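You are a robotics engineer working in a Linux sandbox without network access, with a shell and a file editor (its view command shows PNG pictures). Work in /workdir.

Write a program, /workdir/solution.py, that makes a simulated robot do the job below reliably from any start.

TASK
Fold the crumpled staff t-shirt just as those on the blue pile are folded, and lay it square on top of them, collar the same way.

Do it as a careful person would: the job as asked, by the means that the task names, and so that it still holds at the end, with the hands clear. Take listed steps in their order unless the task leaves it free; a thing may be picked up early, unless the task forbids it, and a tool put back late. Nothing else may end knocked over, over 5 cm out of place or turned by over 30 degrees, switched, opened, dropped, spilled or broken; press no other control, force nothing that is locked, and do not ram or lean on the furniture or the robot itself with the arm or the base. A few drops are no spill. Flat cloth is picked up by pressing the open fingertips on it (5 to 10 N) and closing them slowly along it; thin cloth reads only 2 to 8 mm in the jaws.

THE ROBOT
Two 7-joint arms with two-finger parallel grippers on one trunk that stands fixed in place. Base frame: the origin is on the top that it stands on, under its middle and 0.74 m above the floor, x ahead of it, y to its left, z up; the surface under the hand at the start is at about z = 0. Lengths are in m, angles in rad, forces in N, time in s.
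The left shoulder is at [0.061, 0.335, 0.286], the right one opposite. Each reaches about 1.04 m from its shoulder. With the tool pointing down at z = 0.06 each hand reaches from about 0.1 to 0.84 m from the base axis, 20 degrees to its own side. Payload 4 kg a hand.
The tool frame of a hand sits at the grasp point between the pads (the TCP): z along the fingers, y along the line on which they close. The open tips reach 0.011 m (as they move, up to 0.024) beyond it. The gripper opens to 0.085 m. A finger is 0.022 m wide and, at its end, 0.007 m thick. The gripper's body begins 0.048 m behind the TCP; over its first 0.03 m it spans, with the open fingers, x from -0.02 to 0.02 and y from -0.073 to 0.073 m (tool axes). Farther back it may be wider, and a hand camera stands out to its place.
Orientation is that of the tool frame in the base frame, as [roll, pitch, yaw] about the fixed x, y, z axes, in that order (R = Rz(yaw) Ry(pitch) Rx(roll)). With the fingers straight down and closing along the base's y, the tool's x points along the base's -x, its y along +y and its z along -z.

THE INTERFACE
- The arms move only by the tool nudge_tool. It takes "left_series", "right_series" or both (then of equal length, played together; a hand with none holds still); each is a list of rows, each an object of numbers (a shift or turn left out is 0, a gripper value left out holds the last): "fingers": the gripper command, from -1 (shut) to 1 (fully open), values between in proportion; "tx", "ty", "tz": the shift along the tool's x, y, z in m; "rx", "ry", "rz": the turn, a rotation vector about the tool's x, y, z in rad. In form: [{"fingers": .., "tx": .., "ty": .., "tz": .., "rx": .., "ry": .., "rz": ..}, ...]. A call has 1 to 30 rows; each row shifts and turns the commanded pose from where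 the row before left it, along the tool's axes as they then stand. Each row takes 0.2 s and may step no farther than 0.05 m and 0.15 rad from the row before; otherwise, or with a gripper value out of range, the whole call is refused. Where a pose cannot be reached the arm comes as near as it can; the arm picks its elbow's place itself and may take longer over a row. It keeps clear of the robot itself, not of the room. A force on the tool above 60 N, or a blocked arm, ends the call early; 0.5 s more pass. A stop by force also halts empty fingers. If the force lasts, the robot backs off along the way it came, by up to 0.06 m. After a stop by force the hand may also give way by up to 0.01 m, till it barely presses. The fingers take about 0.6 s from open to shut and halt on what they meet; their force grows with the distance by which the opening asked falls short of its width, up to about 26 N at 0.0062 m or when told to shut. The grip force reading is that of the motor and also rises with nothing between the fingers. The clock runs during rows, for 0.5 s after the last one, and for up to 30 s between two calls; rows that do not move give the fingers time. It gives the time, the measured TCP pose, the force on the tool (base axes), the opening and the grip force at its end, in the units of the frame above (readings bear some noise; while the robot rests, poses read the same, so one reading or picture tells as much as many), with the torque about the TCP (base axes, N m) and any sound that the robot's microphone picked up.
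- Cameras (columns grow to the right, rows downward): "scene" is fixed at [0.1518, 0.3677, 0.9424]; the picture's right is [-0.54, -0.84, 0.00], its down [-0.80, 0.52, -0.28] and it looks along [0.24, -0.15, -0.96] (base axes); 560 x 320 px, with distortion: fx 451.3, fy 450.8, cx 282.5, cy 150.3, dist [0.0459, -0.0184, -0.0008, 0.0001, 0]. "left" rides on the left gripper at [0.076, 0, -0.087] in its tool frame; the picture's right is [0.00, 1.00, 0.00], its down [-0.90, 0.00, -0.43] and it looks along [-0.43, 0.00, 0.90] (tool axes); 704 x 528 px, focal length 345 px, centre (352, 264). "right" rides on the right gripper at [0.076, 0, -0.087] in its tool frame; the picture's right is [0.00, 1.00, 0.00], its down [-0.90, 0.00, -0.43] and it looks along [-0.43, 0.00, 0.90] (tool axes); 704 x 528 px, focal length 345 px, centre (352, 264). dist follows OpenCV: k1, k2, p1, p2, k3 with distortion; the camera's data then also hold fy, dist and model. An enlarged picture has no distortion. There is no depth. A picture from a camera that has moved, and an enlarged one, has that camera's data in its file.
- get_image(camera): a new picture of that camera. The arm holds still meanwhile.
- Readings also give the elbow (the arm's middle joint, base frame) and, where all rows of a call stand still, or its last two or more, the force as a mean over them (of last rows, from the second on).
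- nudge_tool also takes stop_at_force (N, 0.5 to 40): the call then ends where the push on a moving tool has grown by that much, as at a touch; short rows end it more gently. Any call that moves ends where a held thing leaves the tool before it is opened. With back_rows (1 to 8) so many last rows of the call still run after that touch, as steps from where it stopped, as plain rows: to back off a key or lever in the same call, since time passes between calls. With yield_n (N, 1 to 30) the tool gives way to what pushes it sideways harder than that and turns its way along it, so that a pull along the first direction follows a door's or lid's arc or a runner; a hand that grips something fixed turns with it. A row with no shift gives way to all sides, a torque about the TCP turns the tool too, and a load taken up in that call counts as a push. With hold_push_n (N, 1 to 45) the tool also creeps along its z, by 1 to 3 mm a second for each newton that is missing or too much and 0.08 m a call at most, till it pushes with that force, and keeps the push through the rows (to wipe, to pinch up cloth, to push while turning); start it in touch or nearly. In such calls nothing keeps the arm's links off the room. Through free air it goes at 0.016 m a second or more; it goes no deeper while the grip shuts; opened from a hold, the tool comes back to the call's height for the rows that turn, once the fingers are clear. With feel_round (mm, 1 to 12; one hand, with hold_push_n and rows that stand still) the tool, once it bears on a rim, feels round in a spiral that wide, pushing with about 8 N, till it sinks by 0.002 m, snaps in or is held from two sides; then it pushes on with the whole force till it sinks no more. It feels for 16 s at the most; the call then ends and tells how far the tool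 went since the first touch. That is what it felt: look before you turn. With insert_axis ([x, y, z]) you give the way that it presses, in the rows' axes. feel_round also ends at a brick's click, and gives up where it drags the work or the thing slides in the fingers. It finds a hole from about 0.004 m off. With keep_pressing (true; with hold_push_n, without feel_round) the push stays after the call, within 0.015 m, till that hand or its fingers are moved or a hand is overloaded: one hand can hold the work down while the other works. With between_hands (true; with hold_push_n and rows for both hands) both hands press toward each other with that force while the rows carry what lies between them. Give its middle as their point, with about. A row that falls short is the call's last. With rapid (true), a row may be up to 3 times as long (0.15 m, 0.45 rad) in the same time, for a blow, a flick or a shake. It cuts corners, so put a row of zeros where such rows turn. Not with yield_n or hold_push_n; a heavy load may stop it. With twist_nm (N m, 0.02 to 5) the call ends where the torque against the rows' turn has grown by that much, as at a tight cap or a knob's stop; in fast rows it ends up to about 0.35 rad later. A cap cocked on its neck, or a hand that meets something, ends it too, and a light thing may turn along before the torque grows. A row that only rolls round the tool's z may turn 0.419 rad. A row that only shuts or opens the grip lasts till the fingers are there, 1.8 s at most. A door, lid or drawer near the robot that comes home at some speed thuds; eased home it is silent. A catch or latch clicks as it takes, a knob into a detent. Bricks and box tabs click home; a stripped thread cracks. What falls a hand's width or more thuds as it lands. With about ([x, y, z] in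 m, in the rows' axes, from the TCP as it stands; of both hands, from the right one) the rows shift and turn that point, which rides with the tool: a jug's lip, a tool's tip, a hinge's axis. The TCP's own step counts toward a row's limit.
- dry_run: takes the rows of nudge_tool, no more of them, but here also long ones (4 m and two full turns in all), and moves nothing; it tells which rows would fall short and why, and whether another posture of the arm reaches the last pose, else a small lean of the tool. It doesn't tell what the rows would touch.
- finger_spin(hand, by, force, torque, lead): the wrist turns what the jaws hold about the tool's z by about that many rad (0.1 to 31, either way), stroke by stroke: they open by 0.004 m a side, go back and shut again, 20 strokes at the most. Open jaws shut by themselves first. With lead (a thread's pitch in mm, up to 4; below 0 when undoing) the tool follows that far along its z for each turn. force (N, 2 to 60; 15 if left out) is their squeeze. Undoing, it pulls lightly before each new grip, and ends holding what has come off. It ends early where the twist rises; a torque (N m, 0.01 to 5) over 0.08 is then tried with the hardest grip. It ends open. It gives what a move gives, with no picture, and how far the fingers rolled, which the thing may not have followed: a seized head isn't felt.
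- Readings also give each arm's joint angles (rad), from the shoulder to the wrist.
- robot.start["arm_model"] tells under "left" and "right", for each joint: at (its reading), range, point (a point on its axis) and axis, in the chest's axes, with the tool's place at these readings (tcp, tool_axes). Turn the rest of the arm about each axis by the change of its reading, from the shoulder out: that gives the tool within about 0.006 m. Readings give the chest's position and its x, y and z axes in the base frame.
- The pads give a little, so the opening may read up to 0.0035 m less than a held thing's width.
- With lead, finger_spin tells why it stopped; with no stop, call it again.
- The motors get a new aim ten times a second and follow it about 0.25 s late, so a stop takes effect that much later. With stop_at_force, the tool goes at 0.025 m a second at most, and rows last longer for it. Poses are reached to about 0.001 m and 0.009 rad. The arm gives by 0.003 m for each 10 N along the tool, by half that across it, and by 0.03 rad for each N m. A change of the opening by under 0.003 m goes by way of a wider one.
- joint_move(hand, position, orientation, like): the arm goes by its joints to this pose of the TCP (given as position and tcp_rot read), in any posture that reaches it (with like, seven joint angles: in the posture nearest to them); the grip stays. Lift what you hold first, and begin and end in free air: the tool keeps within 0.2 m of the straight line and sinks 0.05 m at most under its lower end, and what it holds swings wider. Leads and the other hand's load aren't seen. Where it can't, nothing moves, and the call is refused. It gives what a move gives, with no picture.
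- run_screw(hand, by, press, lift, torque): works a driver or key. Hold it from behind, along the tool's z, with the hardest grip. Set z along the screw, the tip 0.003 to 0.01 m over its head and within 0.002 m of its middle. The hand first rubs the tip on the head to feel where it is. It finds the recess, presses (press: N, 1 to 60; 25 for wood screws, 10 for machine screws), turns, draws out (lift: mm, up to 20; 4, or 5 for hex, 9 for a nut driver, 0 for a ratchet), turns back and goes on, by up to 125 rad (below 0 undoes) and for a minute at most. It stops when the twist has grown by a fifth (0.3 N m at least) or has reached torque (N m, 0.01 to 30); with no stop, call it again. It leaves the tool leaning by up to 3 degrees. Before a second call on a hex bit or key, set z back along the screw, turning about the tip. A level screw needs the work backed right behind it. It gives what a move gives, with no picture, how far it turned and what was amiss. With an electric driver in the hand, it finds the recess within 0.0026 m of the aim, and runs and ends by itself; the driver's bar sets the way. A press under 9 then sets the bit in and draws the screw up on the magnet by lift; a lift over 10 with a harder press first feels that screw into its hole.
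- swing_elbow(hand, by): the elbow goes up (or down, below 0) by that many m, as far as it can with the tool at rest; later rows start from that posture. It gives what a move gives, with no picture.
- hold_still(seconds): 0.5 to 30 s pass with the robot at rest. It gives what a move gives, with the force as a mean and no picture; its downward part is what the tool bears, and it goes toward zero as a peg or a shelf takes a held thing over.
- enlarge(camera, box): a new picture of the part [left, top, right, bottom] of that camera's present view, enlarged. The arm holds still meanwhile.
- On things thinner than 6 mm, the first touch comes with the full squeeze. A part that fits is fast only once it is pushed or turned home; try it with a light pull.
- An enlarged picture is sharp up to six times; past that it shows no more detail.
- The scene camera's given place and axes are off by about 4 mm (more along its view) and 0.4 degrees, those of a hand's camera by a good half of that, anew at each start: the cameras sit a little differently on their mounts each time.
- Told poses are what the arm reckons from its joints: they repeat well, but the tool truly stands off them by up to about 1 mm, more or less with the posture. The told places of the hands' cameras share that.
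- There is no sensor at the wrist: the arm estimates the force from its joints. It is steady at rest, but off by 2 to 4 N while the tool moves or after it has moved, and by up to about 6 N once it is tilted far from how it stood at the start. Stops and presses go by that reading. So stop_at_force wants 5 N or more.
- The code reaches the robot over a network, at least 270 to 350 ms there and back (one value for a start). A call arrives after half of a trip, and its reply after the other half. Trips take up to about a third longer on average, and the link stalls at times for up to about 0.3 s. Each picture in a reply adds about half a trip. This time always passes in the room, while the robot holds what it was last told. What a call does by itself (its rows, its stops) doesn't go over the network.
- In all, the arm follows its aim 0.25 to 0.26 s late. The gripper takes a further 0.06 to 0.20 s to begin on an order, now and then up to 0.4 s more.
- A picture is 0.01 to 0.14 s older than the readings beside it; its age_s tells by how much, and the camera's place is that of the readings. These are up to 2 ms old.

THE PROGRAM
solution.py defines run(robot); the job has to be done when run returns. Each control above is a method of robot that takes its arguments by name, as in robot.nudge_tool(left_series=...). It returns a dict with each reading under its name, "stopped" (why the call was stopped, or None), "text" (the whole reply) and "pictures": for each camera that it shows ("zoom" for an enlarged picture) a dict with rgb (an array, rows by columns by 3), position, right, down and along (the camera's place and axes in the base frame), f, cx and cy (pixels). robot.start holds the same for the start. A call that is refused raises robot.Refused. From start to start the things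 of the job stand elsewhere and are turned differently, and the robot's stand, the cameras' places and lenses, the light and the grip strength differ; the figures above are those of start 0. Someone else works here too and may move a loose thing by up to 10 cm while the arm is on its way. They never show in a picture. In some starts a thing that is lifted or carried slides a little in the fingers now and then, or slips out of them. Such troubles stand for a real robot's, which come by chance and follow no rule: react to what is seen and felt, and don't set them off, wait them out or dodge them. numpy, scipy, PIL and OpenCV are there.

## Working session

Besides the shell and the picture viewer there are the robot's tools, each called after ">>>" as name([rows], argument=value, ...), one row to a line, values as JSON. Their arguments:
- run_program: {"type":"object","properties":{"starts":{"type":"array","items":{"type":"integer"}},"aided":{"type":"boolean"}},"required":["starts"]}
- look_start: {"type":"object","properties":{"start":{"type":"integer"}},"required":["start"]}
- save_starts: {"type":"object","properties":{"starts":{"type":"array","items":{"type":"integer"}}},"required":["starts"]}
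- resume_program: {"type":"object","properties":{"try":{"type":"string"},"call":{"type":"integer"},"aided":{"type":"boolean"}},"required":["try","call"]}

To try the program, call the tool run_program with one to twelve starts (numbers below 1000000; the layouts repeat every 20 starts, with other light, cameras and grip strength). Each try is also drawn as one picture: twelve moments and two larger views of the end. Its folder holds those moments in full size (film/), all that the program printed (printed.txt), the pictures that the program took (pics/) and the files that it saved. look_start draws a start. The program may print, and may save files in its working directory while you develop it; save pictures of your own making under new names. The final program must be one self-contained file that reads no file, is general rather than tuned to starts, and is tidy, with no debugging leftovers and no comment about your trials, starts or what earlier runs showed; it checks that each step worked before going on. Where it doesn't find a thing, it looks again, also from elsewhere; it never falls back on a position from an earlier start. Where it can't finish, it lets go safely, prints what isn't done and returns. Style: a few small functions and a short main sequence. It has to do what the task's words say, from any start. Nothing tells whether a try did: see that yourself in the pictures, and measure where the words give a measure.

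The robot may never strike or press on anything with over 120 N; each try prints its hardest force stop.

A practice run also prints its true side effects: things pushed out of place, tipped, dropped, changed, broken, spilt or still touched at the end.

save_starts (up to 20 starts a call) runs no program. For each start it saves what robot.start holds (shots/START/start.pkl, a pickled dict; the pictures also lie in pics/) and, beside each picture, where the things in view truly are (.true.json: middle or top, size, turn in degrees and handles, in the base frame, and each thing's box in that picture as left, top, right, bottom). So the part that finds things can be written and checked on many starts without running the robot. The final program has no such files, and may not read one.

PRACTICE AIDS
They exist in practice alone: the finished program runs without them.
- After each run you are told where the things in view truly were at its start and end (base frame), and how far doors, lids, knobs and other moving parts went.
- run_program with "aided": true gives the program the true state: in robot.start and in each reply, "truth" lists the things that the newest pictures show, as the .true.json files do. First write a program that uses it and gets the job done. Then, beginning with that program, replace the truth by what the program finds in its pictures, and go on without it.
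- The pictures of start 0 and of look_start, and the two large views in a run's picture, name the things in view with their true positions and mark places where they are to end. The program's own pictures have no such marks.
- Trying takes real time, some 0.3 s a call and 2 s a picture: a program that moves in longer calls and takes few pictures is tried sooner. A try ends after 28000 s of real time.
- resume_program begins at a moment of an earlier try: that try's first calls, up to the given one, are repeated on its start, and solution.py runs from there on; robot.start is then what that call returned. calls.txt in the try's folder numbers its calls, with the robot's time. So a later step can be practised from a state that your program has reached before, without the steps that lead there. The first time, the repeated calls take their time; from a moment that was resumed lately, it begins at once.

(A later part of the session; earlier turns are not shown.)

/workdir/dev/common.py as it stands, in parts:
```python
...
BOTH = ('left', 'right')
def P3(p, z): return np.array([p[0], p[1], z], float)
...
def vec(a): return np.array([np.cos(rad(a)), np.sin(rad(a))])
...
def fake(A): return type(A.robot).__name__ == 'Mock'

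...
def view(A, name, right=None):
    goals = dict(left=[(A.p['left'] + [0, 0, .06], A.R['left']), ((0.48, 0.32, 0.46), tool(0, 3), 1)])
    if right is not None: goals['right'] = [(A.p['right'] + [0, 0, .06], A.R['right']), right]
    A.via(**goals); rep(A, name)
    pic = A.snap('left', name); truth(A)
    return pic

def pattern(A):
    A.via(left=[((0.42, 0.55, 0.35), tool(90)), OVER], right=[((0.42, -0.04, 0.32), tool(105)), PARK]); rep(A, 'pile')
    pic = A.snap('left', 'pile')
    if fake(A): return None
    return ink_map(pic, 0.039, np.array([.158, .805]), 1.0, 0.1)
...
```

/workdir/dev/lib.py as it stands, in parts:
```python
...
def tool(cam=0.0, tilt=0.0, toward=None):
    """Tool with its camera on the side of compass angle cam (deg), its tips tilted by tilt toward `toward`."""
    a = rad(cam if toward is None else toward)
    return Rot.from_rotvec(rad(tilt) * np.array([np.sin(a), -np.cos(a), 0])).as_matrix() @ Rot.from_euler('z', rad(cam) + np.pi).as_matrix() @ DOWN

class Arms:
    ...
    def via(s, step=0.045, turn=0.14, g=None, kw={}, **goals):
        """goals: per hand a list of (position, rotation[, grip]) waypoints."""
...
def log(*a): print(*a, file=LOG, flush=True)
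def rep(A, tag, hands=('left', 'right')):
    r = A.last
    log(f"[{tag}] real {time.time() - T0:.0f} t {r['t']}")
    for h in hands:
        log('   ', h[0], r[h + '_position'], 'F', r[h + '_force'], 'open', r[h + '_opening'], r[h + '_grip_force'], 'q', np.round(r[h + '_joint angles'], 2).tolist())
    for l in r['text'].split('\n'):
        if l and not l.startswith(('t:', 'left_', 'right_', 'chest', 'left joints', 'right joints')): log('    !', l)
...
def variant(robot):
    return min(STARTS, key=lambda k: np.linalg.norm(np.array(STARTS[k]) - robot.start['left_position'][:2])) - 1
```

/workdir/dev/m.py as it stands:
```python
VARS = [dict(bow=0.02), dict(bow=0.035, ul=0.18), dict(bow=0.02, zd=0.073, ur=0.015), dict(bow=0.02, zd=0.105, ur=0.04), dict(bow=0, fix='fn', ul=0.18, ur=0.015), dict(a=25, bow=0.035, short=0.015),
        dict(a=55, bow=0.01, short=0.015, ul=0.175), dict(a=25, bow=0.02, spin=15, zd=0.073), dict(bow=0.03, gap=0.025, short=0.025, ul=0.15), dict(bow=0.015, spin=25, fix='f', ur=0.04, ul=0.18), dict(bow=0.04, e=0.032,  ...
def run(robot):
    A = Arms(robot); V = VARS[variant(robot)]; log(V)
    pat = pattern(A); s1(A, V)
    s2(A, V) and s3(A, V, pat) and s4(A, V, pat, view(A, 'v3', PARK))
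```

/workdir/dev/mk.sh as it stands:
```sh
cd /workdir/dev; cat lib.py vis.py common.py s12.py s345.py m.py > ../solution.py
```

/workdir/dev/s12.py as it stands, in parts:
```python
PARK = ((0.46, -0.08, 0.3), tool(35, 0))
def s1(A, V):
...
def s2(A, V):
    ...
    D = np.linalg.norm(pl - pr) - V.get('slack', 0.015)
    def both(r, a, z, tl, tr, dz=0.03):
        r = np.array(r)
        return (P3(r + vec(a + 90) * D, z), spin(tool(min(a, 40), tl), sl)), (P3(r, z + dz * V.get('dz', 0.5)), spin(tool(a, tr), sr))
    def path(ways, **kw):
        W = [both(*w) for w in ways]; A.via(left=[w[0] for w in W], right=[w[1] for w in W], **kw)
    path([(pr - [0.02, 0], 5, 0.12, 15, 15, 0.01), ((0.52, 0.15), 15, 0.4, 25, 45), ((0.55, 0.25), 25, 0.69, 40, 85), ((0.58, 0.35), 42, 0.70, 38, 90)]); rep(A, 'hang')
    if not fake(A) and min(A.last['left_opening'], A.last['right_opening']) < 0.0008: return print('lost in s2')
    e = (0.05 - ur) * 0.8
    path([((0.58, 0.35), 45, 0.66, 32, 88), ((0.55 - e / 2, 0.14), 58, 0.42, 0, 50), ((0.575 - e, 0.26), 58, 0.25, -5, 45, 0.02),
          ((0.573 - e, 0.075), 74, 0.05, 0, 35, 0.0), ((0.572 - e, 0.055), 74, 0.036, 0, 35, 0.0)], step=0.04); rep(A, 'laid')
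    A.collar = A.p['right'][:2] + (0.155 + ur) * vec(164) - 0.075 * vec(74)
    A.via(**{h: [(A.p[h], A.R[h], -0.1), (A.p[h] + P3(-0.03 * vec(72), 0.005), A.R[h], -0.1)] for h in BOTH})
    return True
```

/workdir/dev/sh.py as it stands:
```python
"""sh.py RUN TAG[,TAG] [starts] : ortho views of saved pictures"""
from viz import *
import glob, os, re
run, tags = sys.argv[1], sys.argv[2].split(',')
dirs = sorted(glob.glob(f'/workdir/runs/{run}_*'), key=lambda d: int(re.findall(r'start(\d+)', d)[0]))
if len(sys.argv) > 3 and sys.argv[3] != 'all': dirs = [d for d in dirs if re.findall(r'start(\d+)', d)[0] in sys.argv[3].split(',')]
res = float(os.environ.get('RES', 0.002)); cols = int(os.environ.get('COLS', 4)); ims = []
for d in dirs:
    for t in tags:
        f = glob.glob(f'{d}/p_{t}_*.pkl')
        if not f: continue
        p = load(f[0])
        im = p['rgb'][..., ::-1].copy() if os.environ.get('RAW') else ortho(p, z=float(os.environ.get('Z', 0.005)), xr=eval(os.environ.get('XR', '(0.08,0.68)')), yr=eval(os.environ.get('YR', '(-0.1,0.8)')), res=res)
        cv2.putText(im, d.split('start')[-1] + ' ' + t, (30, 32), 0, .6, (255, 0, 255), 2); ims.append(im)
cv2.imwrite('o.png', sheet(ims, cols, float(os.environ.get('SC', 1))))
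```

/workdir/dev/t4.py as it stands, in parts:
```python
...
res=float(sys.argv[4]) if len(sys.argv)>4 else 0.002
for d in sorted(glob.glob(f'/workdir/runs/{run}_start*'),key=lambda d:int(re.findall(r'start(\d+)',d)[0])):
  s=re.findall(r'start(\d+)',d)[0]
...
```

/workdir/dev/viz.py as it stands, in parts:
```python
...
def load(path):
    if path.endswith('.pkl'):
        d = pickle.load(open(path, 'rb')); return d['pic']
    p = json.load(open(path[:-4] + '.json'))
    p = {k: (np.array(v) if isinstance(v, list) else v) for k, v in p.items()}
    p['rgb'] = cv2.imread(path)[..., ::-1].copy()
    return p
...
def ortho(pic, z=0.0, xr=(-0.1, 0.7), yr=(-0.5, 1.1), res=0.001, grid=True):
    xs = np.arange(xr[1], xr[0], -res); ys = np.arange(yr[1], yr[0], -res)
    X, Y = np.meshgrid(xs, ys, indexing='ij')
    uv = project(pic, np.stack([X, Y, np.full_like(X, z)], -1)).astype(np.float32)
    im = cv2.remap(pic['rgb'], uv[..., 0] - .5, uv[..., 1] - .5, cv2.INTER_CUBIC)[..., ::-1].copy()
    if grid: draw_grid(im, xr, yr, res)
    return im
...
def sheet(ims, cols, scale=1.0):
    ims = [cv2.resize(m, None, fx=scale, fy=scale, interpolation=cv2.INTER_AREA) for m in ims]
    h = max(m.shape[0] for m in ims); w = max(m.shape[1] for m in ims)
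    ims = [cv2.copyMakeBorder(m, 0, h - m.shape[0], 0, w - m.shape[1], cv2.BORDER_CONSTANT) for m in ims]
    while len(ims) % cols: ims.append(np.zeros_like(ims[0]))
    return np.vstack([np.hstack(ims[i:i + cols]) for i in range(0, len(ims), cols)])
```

View /workdir/dev/o1.png

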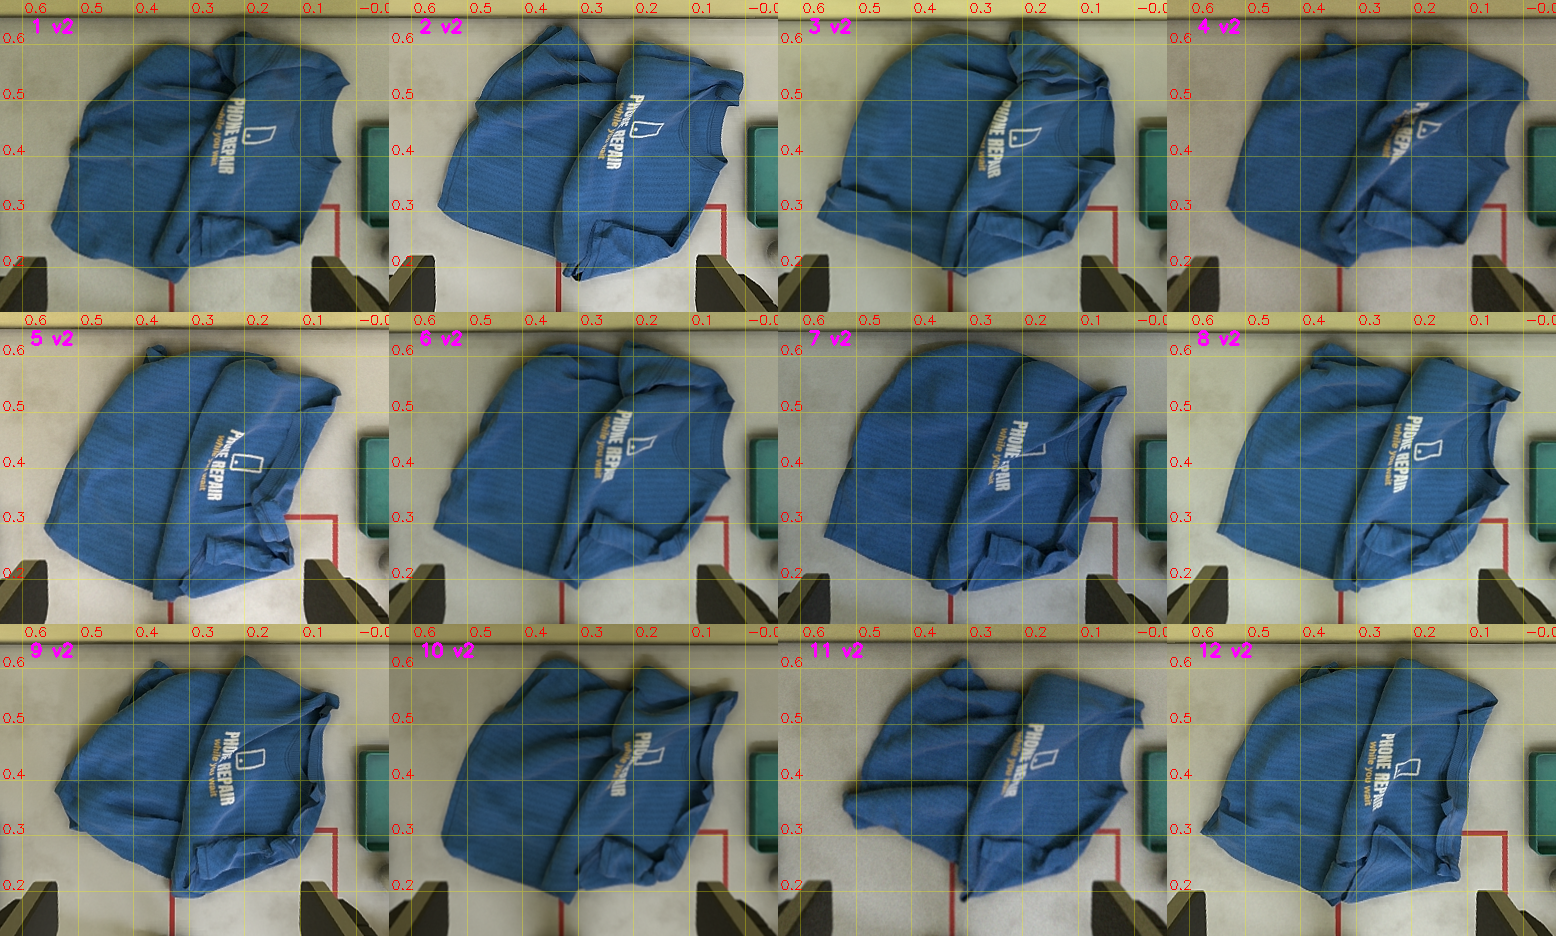

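View /workdir/dev/o.png

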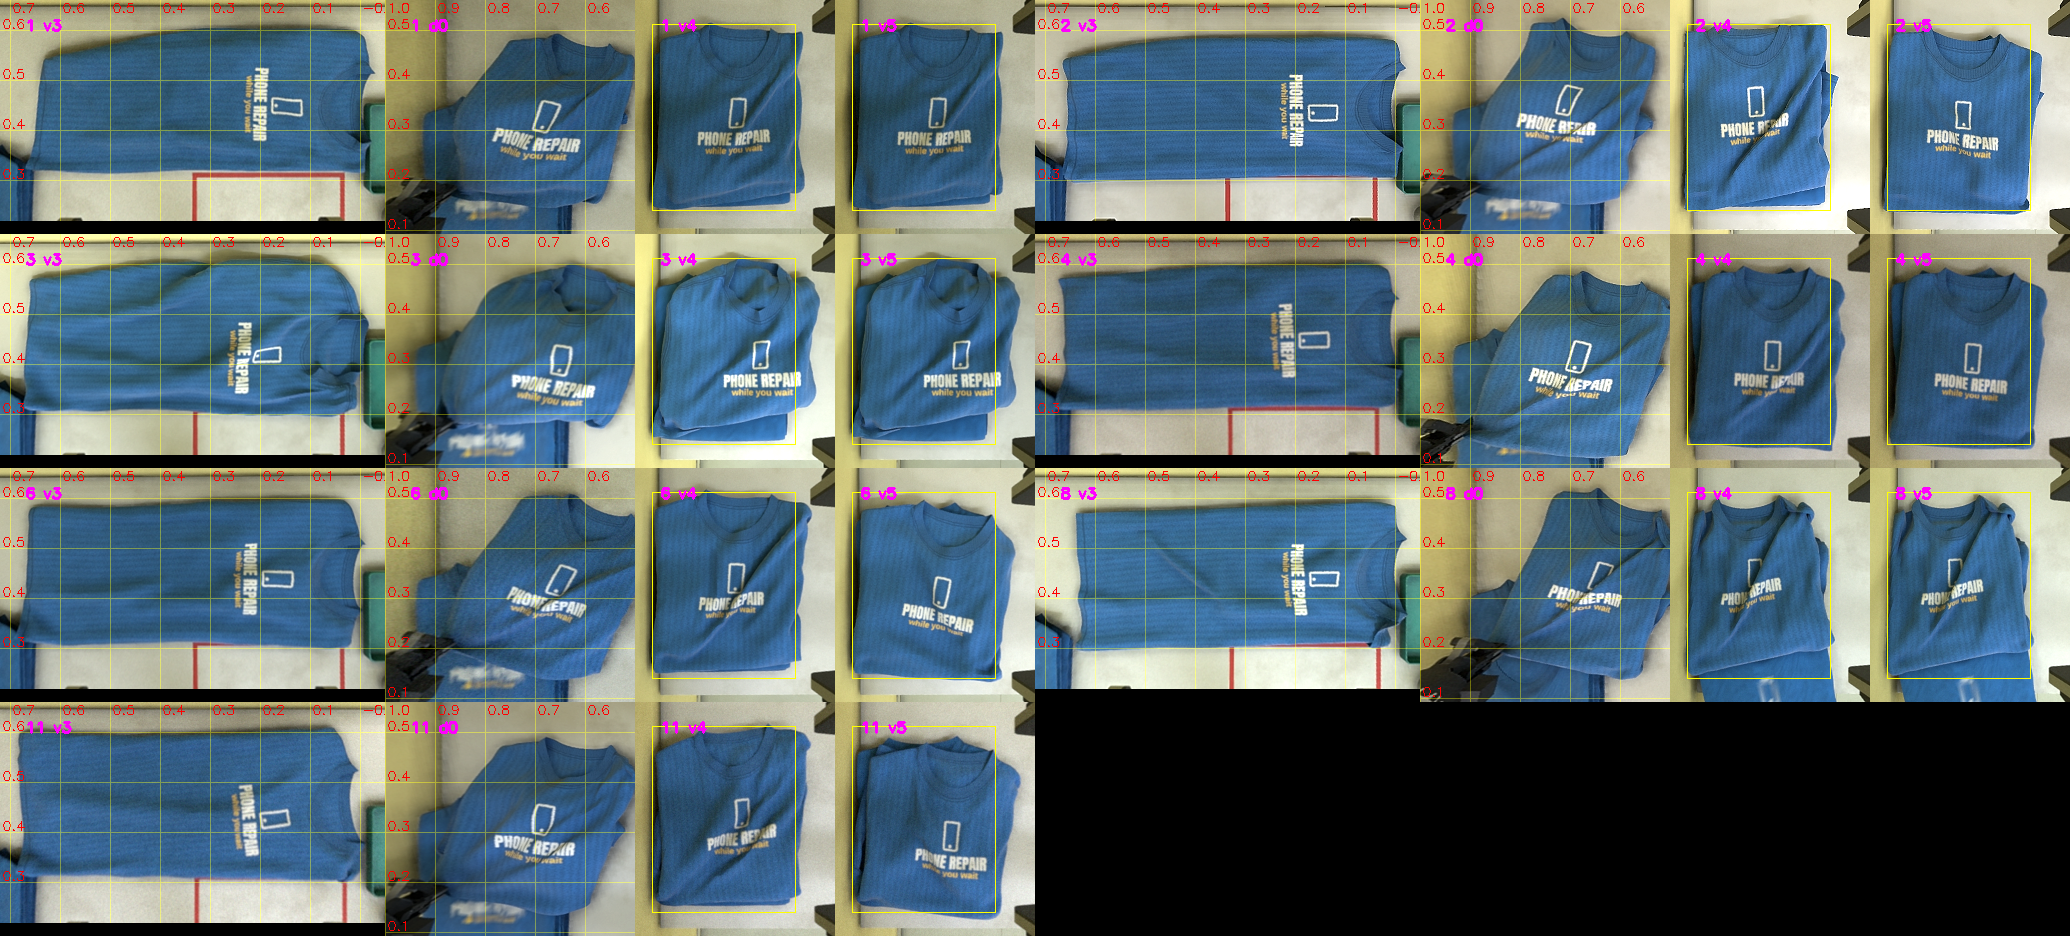

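```bash
cd /workdir/dev; cat > t2.py <<'E'
from viz import *
import re,sys,glob
run=sys.argv[1]; ims=[]
for d in sorted(glob.glob(f'/workdir/runs/{run}_start*'),key=lambda d:int(re.findall(r'start(\d+)',d)[0])):
    s=re.findall(r'start(\d+)',d)[0]
    L=open(f'{d}/log.txt').read(); v=[float(x) for x in re.findall(r'-?\d+\.\d*',re.search(r'grips.*',L).group())]
    p=load(f'{d}/p_v1_left.pkl'); r=0.0009
    im=ortho(p,z=0.012,xr=(0.46,0.64),yr=(-0.01,0.41),res=r,grid=False)
    im=np.clip(im*1.7,0,255).astype(np.uint8)
    f=lambda q:(int((.41-q[1])/r),int((.64-q[0])/r))
    for c,a in ((v[:2],v[4]),(v[2:4],v[5])):
      a=np.radians(a)
      for k in (-1,1):
        q=np.array(c)+k*0.021*np.array([-np.sin(a),np.cos(a)]); e=0.011*np.array([np.cos(a),np.sin(a)])
        cv2.line(im,f(q-e),f(q+e),(0,255,255),1)
    cv2.putText(im,s,(10,30),0,.7,(255,0,255),2)
    p=load(f'{d}/p_v2_left.pkl')
    im2=np.rot90(np.clip(ortho(p,z=0.012,xr=(0.18,0.60),yr=(-0.02,0.2),res=r,grid=False)*1.7,0,255).astype(np.uint8))[:,::-1]
    w=min(im.shape[1],im2.shape[1]); ims.append(np.vstack([im[:,:w],im2[:,:w]]))
    m=re.findall(r'\[(pinch|hang|laid)\].*\n.*open (\S+) (\S+).*\n(?:.*open (\S+) (\S+))?',L); print(s,L.split('\n')[0],[x[1:] for x in m[:4]])
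cv2.imwrite('o1.png',sheet(ims,4,1))
E
python3 t2.py 013
```

```text
1 {'bow': 0.02} [('0.0028', '44.1', '', ''), ('0.0056', '9.1', '0.0036', '7.5'), ('0.0048', '5.6', '0.0036', '5.9'), ('0.0052', '5.9', '0.0036', '6.6')]
2 {'bow': 0.035, 'ul': 0.18} [('0.0044', '5.0', '', ''), ('0.0027', '40.9', '0.0053', '7.6'), ('0.0027', '40.7', '0.0048', '5.9'), ('0.0027', '40.9', '0.0048', '6.1')]
3 {'bow': 0.02, 'zd': 0.073, 'ur': 0.015} [('0.0041', '5.0', '', ''), ('0.0051', '6.2', '0.0043', '4.6'), ('0.0049', '3.9', '0.0024', '31.5'), ('0.0049', '4.2', '0.0019', '32.0')]
4 {'bow': 0.02, 'zd': 0.105, 'ur': 0.04} [('0.0049', '5.6', '', ''), ('0.0053', '6.8', '0.0046', '28.4'), ('0.0046', '4.7', '0.0038', '27.8'), ('0.0046', '4.1', '0.0038', '27.9')]
5 {'bow': 0, 'fix': 'fn', 'ul': 0.18, 'ur': 0.015} [('0.0046', '6.4', '', ''), ('0.0038', '41.0', '0.0018', '41.0'), ('0.0035', '40.9', '0.0018', '40.9'), ('0.0035', '41.1', '0.0018', '41.1')]
6 {'a': 25, 'bow': 0.035, 'short': 0.015} [('0.0032', '27.2', '', ''), ('0.0056', '3.7', '0.0056', '3.7'), ('0.0036', '26.4', '0.0029', '26.6'), ('0.0036', '26.9', '0.0029', '26.5')]
7 {'a': 55, 'bow': 0.01, 'short': 0.015, 'ul': 0.175} [('0.0052', '5.8', '', ''), ('0.006', '3.9', '0.0028', '26.3'), ('0.0036', '26.5', '0.0028', '26.7'), ('0.0036', '26.7', '0.0024', '27.2')]
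8 {'a': 25, 'bow': 0.02, 'spin': 15, 'zd': 0.073} [('0.0043', '9.1', '', ''), ('0.0043', '8.0', '0.0027', '42.0'), ('0.0043', '7.2', '0.0027', '42.3'), ('0.0043', '6.8', '0.0027', '41.6')]
9 {'bow': 0.03, 'gap': 0.025, 'short': 0.025, 'ul': 0.15} [('0.0028', '45.0', '', ''), ('0.004', '45.0', '0.0052', '8.3'), ('0.004', '44.9', '0.0044', '5.3'), ('0.004', '44.9', '0.0044', '5.4')]
10 {'bow': 0.015, 'spin': 25, 'fix': 'f', 'ur': 0.04, 'ul': 0.18} [('0.0043', '3.4', '', ''), ('0.0064', '5.5', '0.0076', '4.9'), ('0.0036', '28.7', '0.0032', '28.6'), ('0.0036', '28.5', '0.0032', '29.0')]
11 {'bow': 0.04, 'e': 0.032, 'gap': 0.015} [('0.0052', '4.9', '', ''), ('0.006', '5.4', '0.0043', '23.1'), ('0.0041', '23.8', '0.0041', '22.7'), ('0.0041', '23.7', '0.0041', '22.4')]
12 {'a': 12, 'bow': 0.045, 'zd': 0.078} [('0.0029', '45.2', '', ''), ('0.0044', '8.1', '0.0015', '44.7'), ('0.004', '7.2', '0.0011', '45.0'), ('0.004', '7.4', '0.0011', '44.5')]
```

View /workdir/dev/o1.png

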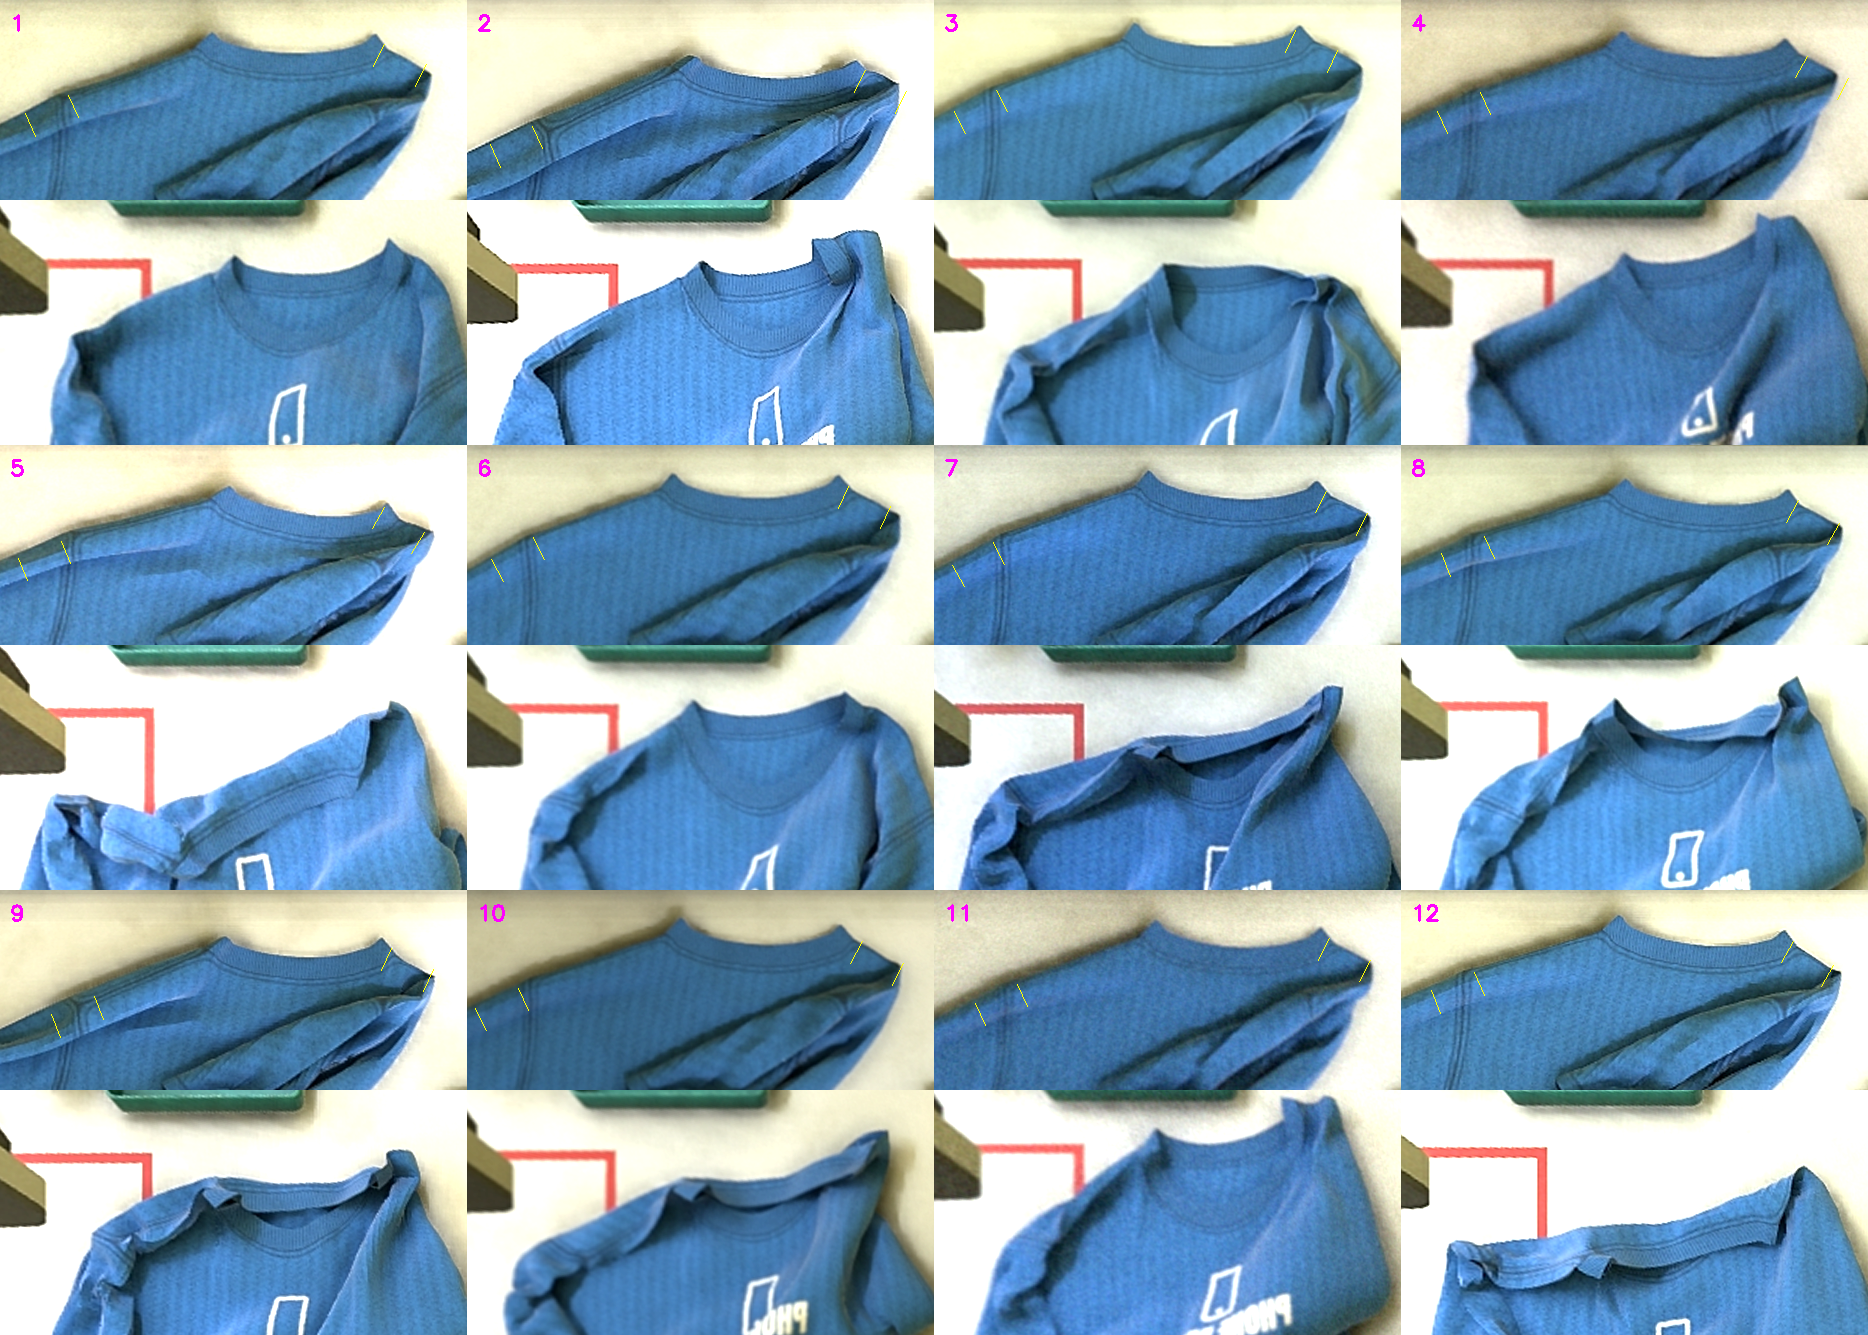

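```bash
cd /workdir/dev; python3 - <<'E'
s=open('s12.py').read()
a=s.index("    def both(r, a, z, tl, tr"); b=s.index("    A.collar =")
s=s[:a]+'''    def both(r, a, z, tl, tr, dz=0.03):
        r = np.array(r)
        return (P3(r + vec(a + 90) * D, z), tool(min(a, V.get('al', 74)), tl)), (P3(r, z + dz * V.get('dz', 0.5)), tool(a, tr))
    def path(ways, **kw):
        W = [both(*w) for w in ways]; A.via(left=[w[0] for w in W], right=[w[1] for w in W], **kw)
    path([(pr - [0.02, 0], 5, 0.12, 15, 15, 0.01), ((0.52, 0.15), 15, 0.4, 25, 45), ((0.55, 0.25), 25, 0.69, 40, 85), ((0.58, 0.35), 42, 0.70, 38, 90)]); rep(A, 'hang')
    if not fake(A) and min(A.last['left_opening'], A.last['right_opening']) < 0.0008: return print('lost in s2')
    e = (0.05 - ur) * 0.8; tl, tr = V.get('tl', 40), V.get('tr', 65)
    path([((0.58, 0.35), 45, 0.66, 32, 88), ((0.55 - e / 2, 0.14), 58, 0.42, 15, 75), ((0.575 - e, 0.26), 58, 0.25, -5, tr, 0.02), ((0.574 - e, 0.17), 66, 0.15, tl * 0.3, tr, 0.02),
          ((0.573 - e, 0.085), 74, 0.06, tl * 0.9, tr, 0.0), ((0.572 - e, 0.065), 74, 0.04, tl, tr, 0.02)], step=0.04); rep(A, 'laid')
'''+s[b:]
s=s.replace("(A.p[h] + P3(-0.03 * vec(72), 0.005), A.R[h], -0.1)] for h in BOTH})","(A.p[h] + P3(-0.03 * vec(72), 0.01), A.R[h], -0.1), (A.p[h] + P3(-0.03 * vec(72), 0.1), tool(40 if h == 'left' else 60, 10 if h == 'left' else 40))] for h in BOTH})")
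open('s12.py','w').write(s)
open('m.py','w').write('''VARS = [dict(), dict(ur=0.05, dr2=0.018)] * 4 + [dict(slack=0.04), dict(ur=0.05, dr2=0.018, slack=0.04)] * 2
def run(robot):
    A = Arms(robot); V = VARS[variant(robot)]; log(V)
    pat = pattern(A); s1(A, V)
    s2(A, V) and view(A, 'v2', PARK)
''')
E
sh mk.sh; python3 mock.py 1 2 9 10; grep -A2 -E "hang|laid|v2" /tmp/mock/log.txt
```

```text
=== start 1
sim time 49
=== start 2
sim time 49
=== start 9
sim time 49
=== start 10
sim time 49
[hang] real 0 t 36.6
    l [0.3753, 0.5773, 0.7] F [0, 0, 0] open 0.004 0 q [-0.08, -0.0, 0.53, 0.72, 0.08, 1.77, -0.08]
    r [0.58, 0.35, 0.7151] F [0, 0, 0] open 0.004 0 q [1.07, 0.65, 0.15, 0.62, 0.59, 0.39, -0.65]
[laid] real 1 t 43.0
    l [0.278, 0.1493, 0.0401] F [0, 0, 0] open 0.004 0 q [1.1, 0.82, -0.07, 2.0, 0.57, 0.99, -2.94]
    r [0.572, 0.065, 0.05] F [0, 0, 0] open 0.004 0 q [0.28, 1.08, -0.0, 1.8, 1.14, -1.01, -0.26]
[v2] real 1 t 48.5
    l [0.48, 0.32, 0.4599] F [0, 0, 0] open 0.085 0 q [0.03, 0.24, 0.02, 1.1, -0.0, 1.76, -0.02]
    r [0.46, -0.08, 0.3] F [0, 0, 0] open 0.038250000000000006 0 q [1.01, 0.45, 0.73, 1.39, 2.84, -1.41, -2.82]
```

>>> run_program(starts=[1,2,3,4,5,6,7,8,9,10,11,12], aided=true)

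```text
start 1: the program ran to its end; ended at 66 s after 18 calls; force stops 0; side effects: none; picture: runs/014_start1/film.png
truly, at the start (base frame, m): crumpled staff t-shirt middle [0.264, 0.473, 0.021], its own corners (two of the hem, then the upper outer ends) [[0.158, 0.571, 0.002], [0.144, 0.439, 0.001], [0.151, 0.586, 0.025], [0.352, 0.479, 0.027]], the middle of its top edge [0.474, 0.565, 0.002], 27% lying open
truly, at the end (base frame, m): crumpled staff t-shirt middle [0.432, 0.271, 0.017], its own corners (two of the hem, then the upper outer ends) [[0.607, 0.341, 0.002], [0.319, 0.542, 0.011], [0.256, 0.283, 0.054], [0.518, 0.215, 0.028]], the middle of its top edge [0.462, 0.07, 0.002], 43% lying open

start 2: the program ran to its end; ended at 64 s after 18 calls; force stops 0; side effects: none; picture: runs/014_start2/film.png
truly, at the start (base frame, m): crumpled staff t-shirt middle [0.243, 0.455, 0.021], its own corners (two of the hem, then the upper outer ends) [[0.15, 0.565, 0.002], [0.12, 0.436, 0.001], [0.145, 0.581, 0.025], [0.331, 0.449, 0.027]], the middle of its top edge [0.462, 0.52, 0.002], 27% lying open
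truly, at the end (base frame, m): crumpled staff t-shirt middle [0.43, 0.258, 0.014], its own corners (two of the hem, then the upper outer ends) [[0.594, 0.341, 0.001], [0.301, 0.519, 0.011], [0.245, 0.285, 0.036], [0.545, 0.22, 0.027]], the middle of its top edge [0.453, 0.062, 0.01], 44% lying open

start 3: the program ran to its end; ended at 64 s after 18 calls; force stops 0; side effects: none; picture: runs/014_start3/film.png
truly, at the start (base frame, m): crumpled staff t-shirt middle [0.255, 0.477, 0.021], its own corners (two of the hem, then the upper outer ends) [[0.152, 0.579, 0.002], [0.134, 0.447, 0.001], [0.146, 0.594, 0.025], [0.343, 0.48, 0.027]], the middle of its top edge [0.467, 0.563, 0.002], 26% lying open; folded staff t-shirt middle [0.195, 0.802, 0.029], turned -89.0 degrees
truly, at the end (base frame, m): crumpled staff t-shirt middle [0.434, 0.273, 0.015], its own corners (two of the hem, then the upper outer ends) [[0.56, 0.329, 0.002], [0.272, 0.548, 0.002], [0.292, 0.287, 0.038], [0.59, 0.147, 0.015]], the middle of its top edge [0.469, 0.059, 0.002], 48% lying open

start 4: the program ran to its end; ended at 59 s after 18 calls; force stops 0; side effects: none; picture: runs/014_start4/film.png
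truly, at the start (base frame, m): crumpled staff t-shirt middle [0.251, 0.463, 0.021], its own corners (two of the hem, then the upper outer ends) [[0.157, 0.573, 0.002], [0.128, 0.443, 0.001], [0.152, 0.588, 0.025], [0.339, 0.459, 0.027]], the middle of its top edge [0.469, 0.531, 0.002], 27% lying open; folded staff t-shirt middle [0.195, 0.802, 0.029], turned -89.0 degrees; folded staff t-shirt middle [0.201, 0.794, 0.009], turned -91.0 degrees
truly, at the end (base frame, m): crumpled staff t-shirt middle [0.435, 0.252, 0.014], its own corners (two of the hem, then the upper outer ends) [[0.612, 0.31, 0.002], [0.309, 0.523, 0.004], [0.3, 0.287, 0.035], [0.526, 0.198, 0.026]], the middle of its top edge [0.457, 0.043, 0.002], 46% lying open

start 5: the program ran to its end; ended at 63 s after 18 calls; force stops 0; side effects: none; picture: runs/014_start5/film.png
truly, at the start (base frame, m): crumpled staff t-shirt middle [0.285, 0.465, 0.021], its own corners (two of the hem, then the upper outer ends) [[0.192, 0.576, 0.002], [0.162, 0.446, 0.001], [0.187, 0.591, 0.025], [0.373, 0.459, 0.027]], the middle of its top edge [0.504, 0.529, 0.002], 27% lying open
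truly, at the end (base frame, m): crumpled staff t-shirt middle [0.428, 0.267, 0.016], its own corners (two of the hem, then the upper outer ends) [[0.589, 0.32, 0.002], [0.306, 0.543, 0.009], [0.282, 0.286, 0.046], [0.503, 0.204, 0.022]], the middle of its top edge [0.452, 0.138, 0.011], 42% lying open

start 6: the program ran to its end; ended at 64 s after 18 calls; force stops 0; side effects: none; picture: runs/014_start6/film.png
truly, at the start (base frame, m): crumpled staff t-shirt middle [0.237, 0.468, 0.021], its own corners (two of the hem, then the upper outer ends) [[0.136, 0.572, 0.002], [0.116, 0.44, 0.001], [0.13, 0.587, 0.025], [0.325, 0.469, 0.027]], the middle of its top edge [0.451, 0.549, 0.002], 27% lying open
truly, at the end (base frame, m): crumpled staff t-shirt middle [0.435, 0.251, 0.015], its own corners (two of the hem, then the upper outer ends) [[0.591, 0.311, 0.002], [0.315, 0.527, 0.01], [0.283, 0.295, 0.046], [0.516, 0.223, 0.022]], the middle of its top edge [0.454, 0.046, 0.002], 46% lying open

start 7: the program ran to its end; ended at 66 s after 18 calls; force stops 0; side effects: none; picture: runs/014_start7/film.png
truly, at the start (base frame, m): crumpled staff t-shirt middle [0.231, 0.472, 0.021], its own corners (two of the hem, then the upper outer ends) [[0.129, 0.575, 0.002], [0.11, 0.443, 0.001], [0.123, 0.589, 0.025], [0.319, 0.473, 0.027]], the middle of its top edge [0.444, 0.554, 0.002], 27% lying open; folded staff t-shirt middle [0.195, 0.802, 0.029], turned -89.0 degrees; folded staff t-shirt middle [0.201, 0.794, 0.009], turned -91.0 degrees
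truly, at the end (base frame, m): crumpled staff t-shirt middle [0.44, 0.273, 0.015], its own corners (two of the hem, then the upper outer ends) [[0.6, 0.308, 0.002], [0.348, 0.556, 0.002], [0.332, 0.291, 0.024], [0.51, 0.229, 0.043]], the middle of its top edge [0.462, 0.069, 0.002], 45% lying open

start 8: the program ran to its end; ended at 72 s after 18 calls; force stops 0; side effects: none; picture: runs/014_start8/film.png
truly, at the start (base frame, m): crumpled staff t-shirt middle [0.29, 0.446, 0.021], its own corners (two of the hem, then the upper outer ends) [[0.204, 0.563, 0.002], [0.166, 0.435, 0.001], [0.2, 0.578, 0.025], [0.377, 0.435, 0.027]], the middle of its top edge [0.513, 0.497, 0.002], 27% lying open; folded staff t-shirt middle [0.195, 0.802, 0.029], turned -89.0 degrees
truly, at the end (base frame, m): crumpled staff t-shirt middle [0.428, 0.251, 0.017], its own corners (two of the hem, then the upper outer ends) [[0.593, 0.317, 0.002], [0.301, 0.533, 0.002], [0.277, 0.305, 0.026], [0.484, 0.221, 0.041]], the middle of its top edge [0.453, 0.083, 0.028], 43% lying open

start 9: the program ran to its end; ended at 61 s after 18 calls; force stops 0; side effects: none; picture: runs/014_start9/film.png
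truly, at the start (base frame, m): crumpled staff t-shirt middle [0.3, 0.448, 0.021], its own corners (two of the hem, then the upper outer ends) [[0.204, 0.557, 0.002], [0.177, 0.426, 0.001], [0.199, 0.572, 0.025], [0.388, 0.444, 0.027]], the middle of its top edge [0.517, 0.518, 0.002], 26% lying open; folded staff t-shirt middle [0.195, 0.802, 0.029], turned -89.0 degrees; folded staff t-shirt middle [0.201, 0.794, 0.009], turned -91.0 degrees
truly, at the end (base frame, m): crumpled staff t-shirt middle [0.436, 0.255, 0.016], its own corners (two of the hem, then the upper outer ends) [[0.554, 0.326, 0.002], [0.29, 0.513, 0.01], [0.298, 0.285, 0.037], [0.613, 0.198, 0.001]], the middle of its top edge [0.482, 0.106, 0.017], 41% lying open

start 10: the program ran to its end; ended at 60 s after 18 calls; force stops 0; side effects: none; picture: runs/014_start10/film.png
truly, at the start (base frame, m): crumpled staff t-shirt middle [0.279, 0.462, 0.021], its own corners (two of the hem, then the upper outer ends) [[0.176, 0.563, 0.002], [0.158, 0.432, 0.001], [0.169, 0.578, 0.025], [0.367, 0.465, 0.027]], the middle of its top edge [0.491, 0.548, 0.002], 27% lying open
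truly, at the end (base frame, m): crumpled staff t-shirt middle [0.446, 0.247, 0.017], its own corners (two of the hem, then the upper outer ends) [[0.609, 0.296, 0.002], [0.326, 0.523, 0.016], [0.33, 0.281, 0.035], [0.565, 0.187, 0.032]], the middle of its top edge [0.485, 0.125, 0.016], 38% lying open

start 11: the program ran to its end; ended at 62 s after 18 calls; force stops 0; side effects: none; picture: runs/014_start11/film.png
truly, at the start (base frame, m): crumpled staff t-shirt middle [0.265, 0.445, 0.021], its own corners (two of the hem, then the upper outer ends) [[0.173, 0.557, 0.002], [0.141, 0.428, 0.001], [0.168, 0.572, 0.025], [0.353, 0.439, 0.027]], the middle of its top edge [0.485, 0.508, 0.002], 26% lying open; folded staff t-shirt middle [0.195, 0.802, 0.029], turned -89.0 degrees; folded staff t-shirt middle [0.201, 0.794, 0.009], turned -91.0 degrees
truly, at the end (base frame, m): crumpled staff t-shirt middle [0.437, 0.267, 0.016], its own corners (two of the hem, then the upper outer ends) [[0.612, 0.342, 0.006], [0.338, 0.554, 0.002], [0.309, 0.287, 0.04], [0.524, 0.179, 0.026]], the middle of its top edge [0.474, 0.068, 0.002], 43% lying open

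start 12: the program ran to its end; ended at 66 s after 18 calls; force stops 0; side effects: none; picture: runs/014_start12/film.png
truly, at the start (base frame, m): crumpled staff t-shirt middle [0.269, 0.48, 0.021], its own corners (two of the hem, then the upper outer ends) [[0.168, 0.584, 0.002], [0.148, 0.453, 0.001], [0.162, 0.599, 0.025], [0.357, 0.481, 0.027]], the middle of its top edge [0.483, 0.561, 0.002], 27% lying open
truly, at the end (base frame, m): crumpled staff t-shirt middle [0.442, 0.253, 0.015], its own corners (two of the hem, then the upper outer ends) [[0.616, 0.303, 0.002], [0.311, 0.516, 0.007], [0.29, 0.291, 0.038], [0.558, 0.199, 0.022]], the middle of its top edge [0.472, 0.052, 0.003], 42% lying open
```

```bash
cd /workdir/dev; XR='(0.12,0.68)' YR='(-0.06,0.64)' RES=0.0016 COLS=4 python3 sh.py 014 v2; python3 t2.py 014
```

```text
1 {} [('0.0036', '9.7', '', ''), ('0.0044', '6.6', '0.004', '7.0'), ('0.004', '5.1', '0.002', '43.8'), ('0.004', '5.0', '0.0016', '43.5')]
2 {'ur': 0.05, 'dr2': 0.018} [('0.0044', '6.5', '', ''), ('0.0061', '7.9', '0.0061', '5.4'), ('0.0053', '4.5', '0.0027', '40.7'), ('0.0036', '41.3', '0.0027', '41.1')]
3 {} [('0.0049', '5.2', '', ''), ('0.0051', '8.2', '0.0043', '6.8'), ('0.0049', '6.9', '0.0035', '4.8'), ('0.0049', '6.3', '0.0041', '4.9')]
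4 {'ur': 0.05, 'dr2': 0.018} [('0.0032', '28.1', '', ''), ('0.0059', '5.6', '0.0049', '28.0'), ('0.0056', '4.2', '0.0046', '27.6'), ('0.0056', '3.7', '0.0046', '27.4')]
5 {} [('0.0032', '41.2', '', ''), ('0.0049', '5.6', '0.0028', '40.4'), ('0.0032', '41.2', '0.0028', '40.1'), ('0.0032', '41.1', '0.0024', '40.6')]
6 {'ur': 0.05, 'dr2': 0.018} [('0.0032', '27.2', '', ''), ('0.0056', '4.0', '0.0064', '2.7'), ('0.0052', '2.3', '0.0032', '26.6'), ('0.0036', '26.9', '0.0032', '26.5')]
7 {} [('0.0052', '4.5', '', ''), ('0.0072', '6.1', '0.006', '9.2'), ('0.006', '3.0', '0.0036', '1.9'), ('0.0036', '26.9', '0.0028', '26.4')]
8 {'ur': 0.05, 'dr2': 0.018} [('0.0055', '5.7', '', ''), ('0.007', '5.3', '0.0047', '7.6'), ('0.0035', '42.2', '0.0039', '5.7'), ('0.0035', '41.7', '0.0039', '5.0')]
9 {'slack': 0.04} [('0.0028', '44.2', '', ''), ('0.0052', '6.5', '0.0024', '44.7'), ('0.0036', '44.5', '0.0024', '44.7'), ('0.0032', '44.8', '0.0024', '44.6')]
10 {'ur': 0.05, 'dr2': 0.018, 'slack': 0.04} [('0.0032', '29.0', '', ''), ('0.0048', '9.4', '0.006', '3.0'), ('0.0043', '8.0', '0.0032', '28.6'), ('0.0041', '7.5', '0.0032', '29.0')]
11 {'slack': 0.04} [('0.0056', '4.1', '', ''), ('0.0041', '23.6', '0.006', '4.0'), ('0.0041', '23.0', '0.0032', '23.4'), ('0.0036', '23.9', '0.0032', '23.7')]
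12 {'ur': 0.05, 'dr2': 0.018, 'slack': 0.04} [('0.0036', '7.2', '', ''), ('0.0047', '8.6', '0.0055', '7.8'), ('0.0044', '5.5', '0.0051', '5.8'), ('0.0044', '5.9', '0.0051', '5.5')]
```

View /workdir/dev/o.png

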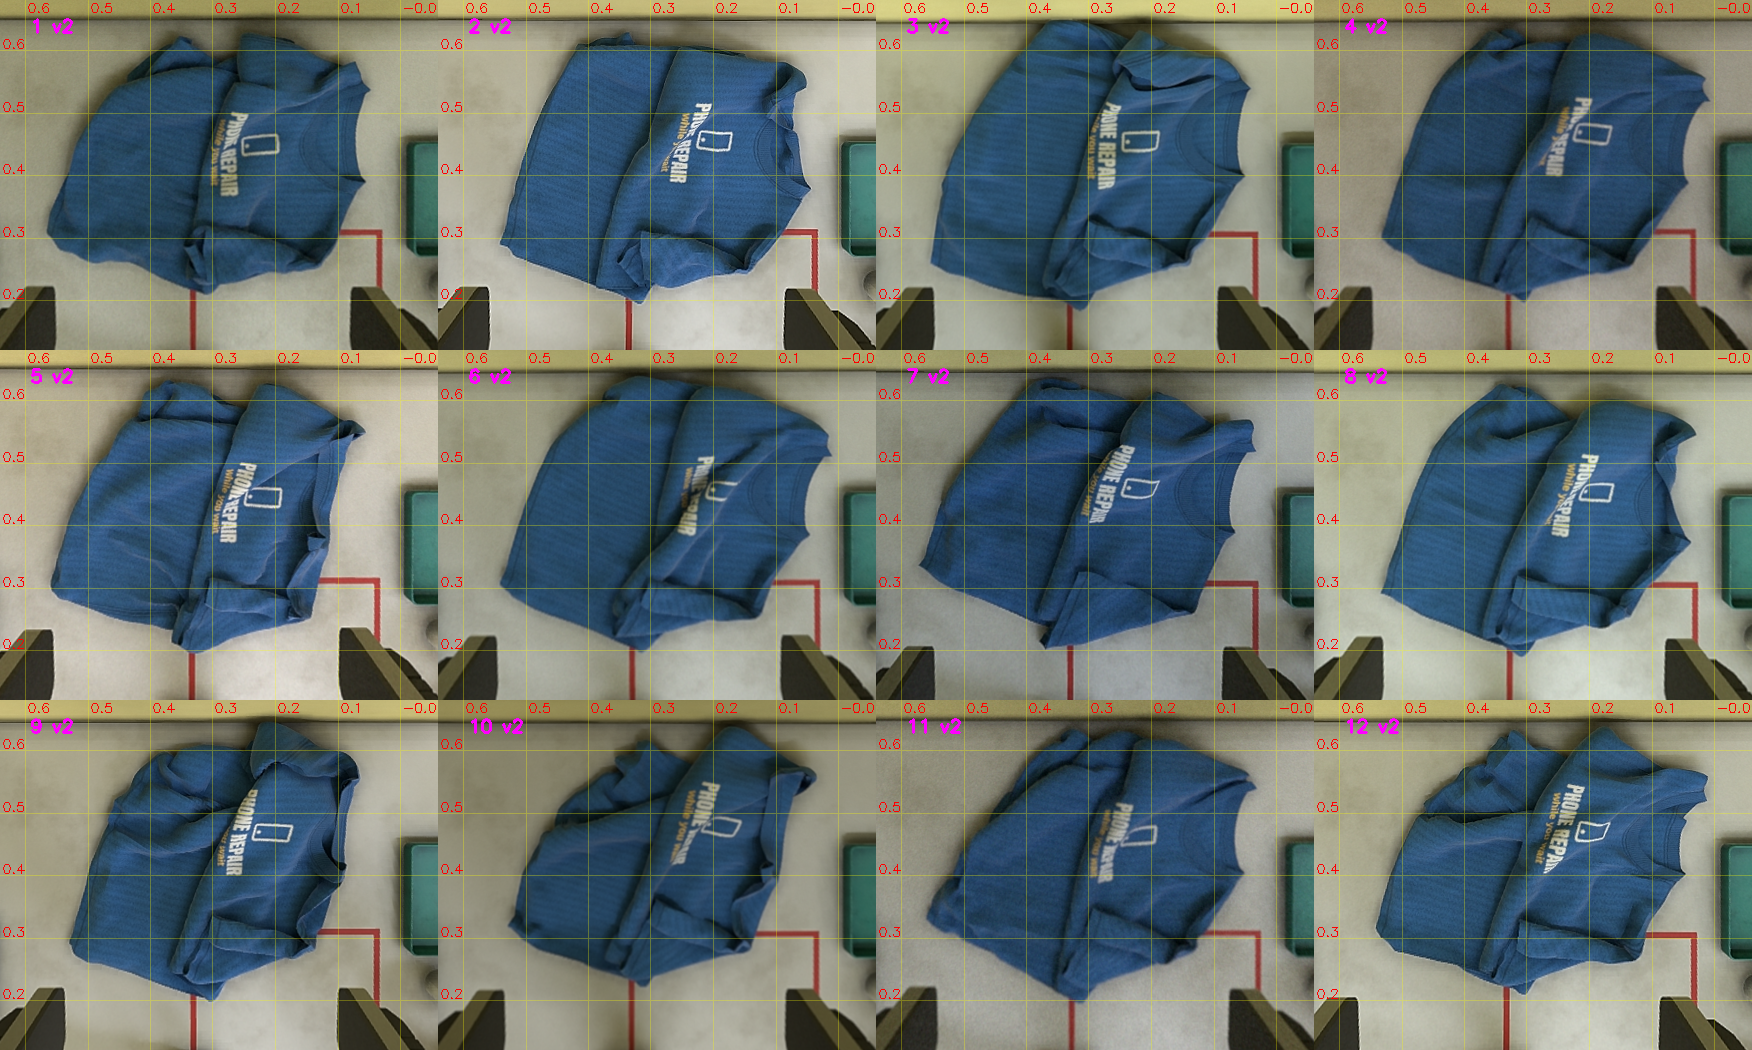

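```bash
cd /workdir/dev; python3 t4.py 013 v4,v5 1,2,4,6 0.0009 2
```

```text
(no output)
```

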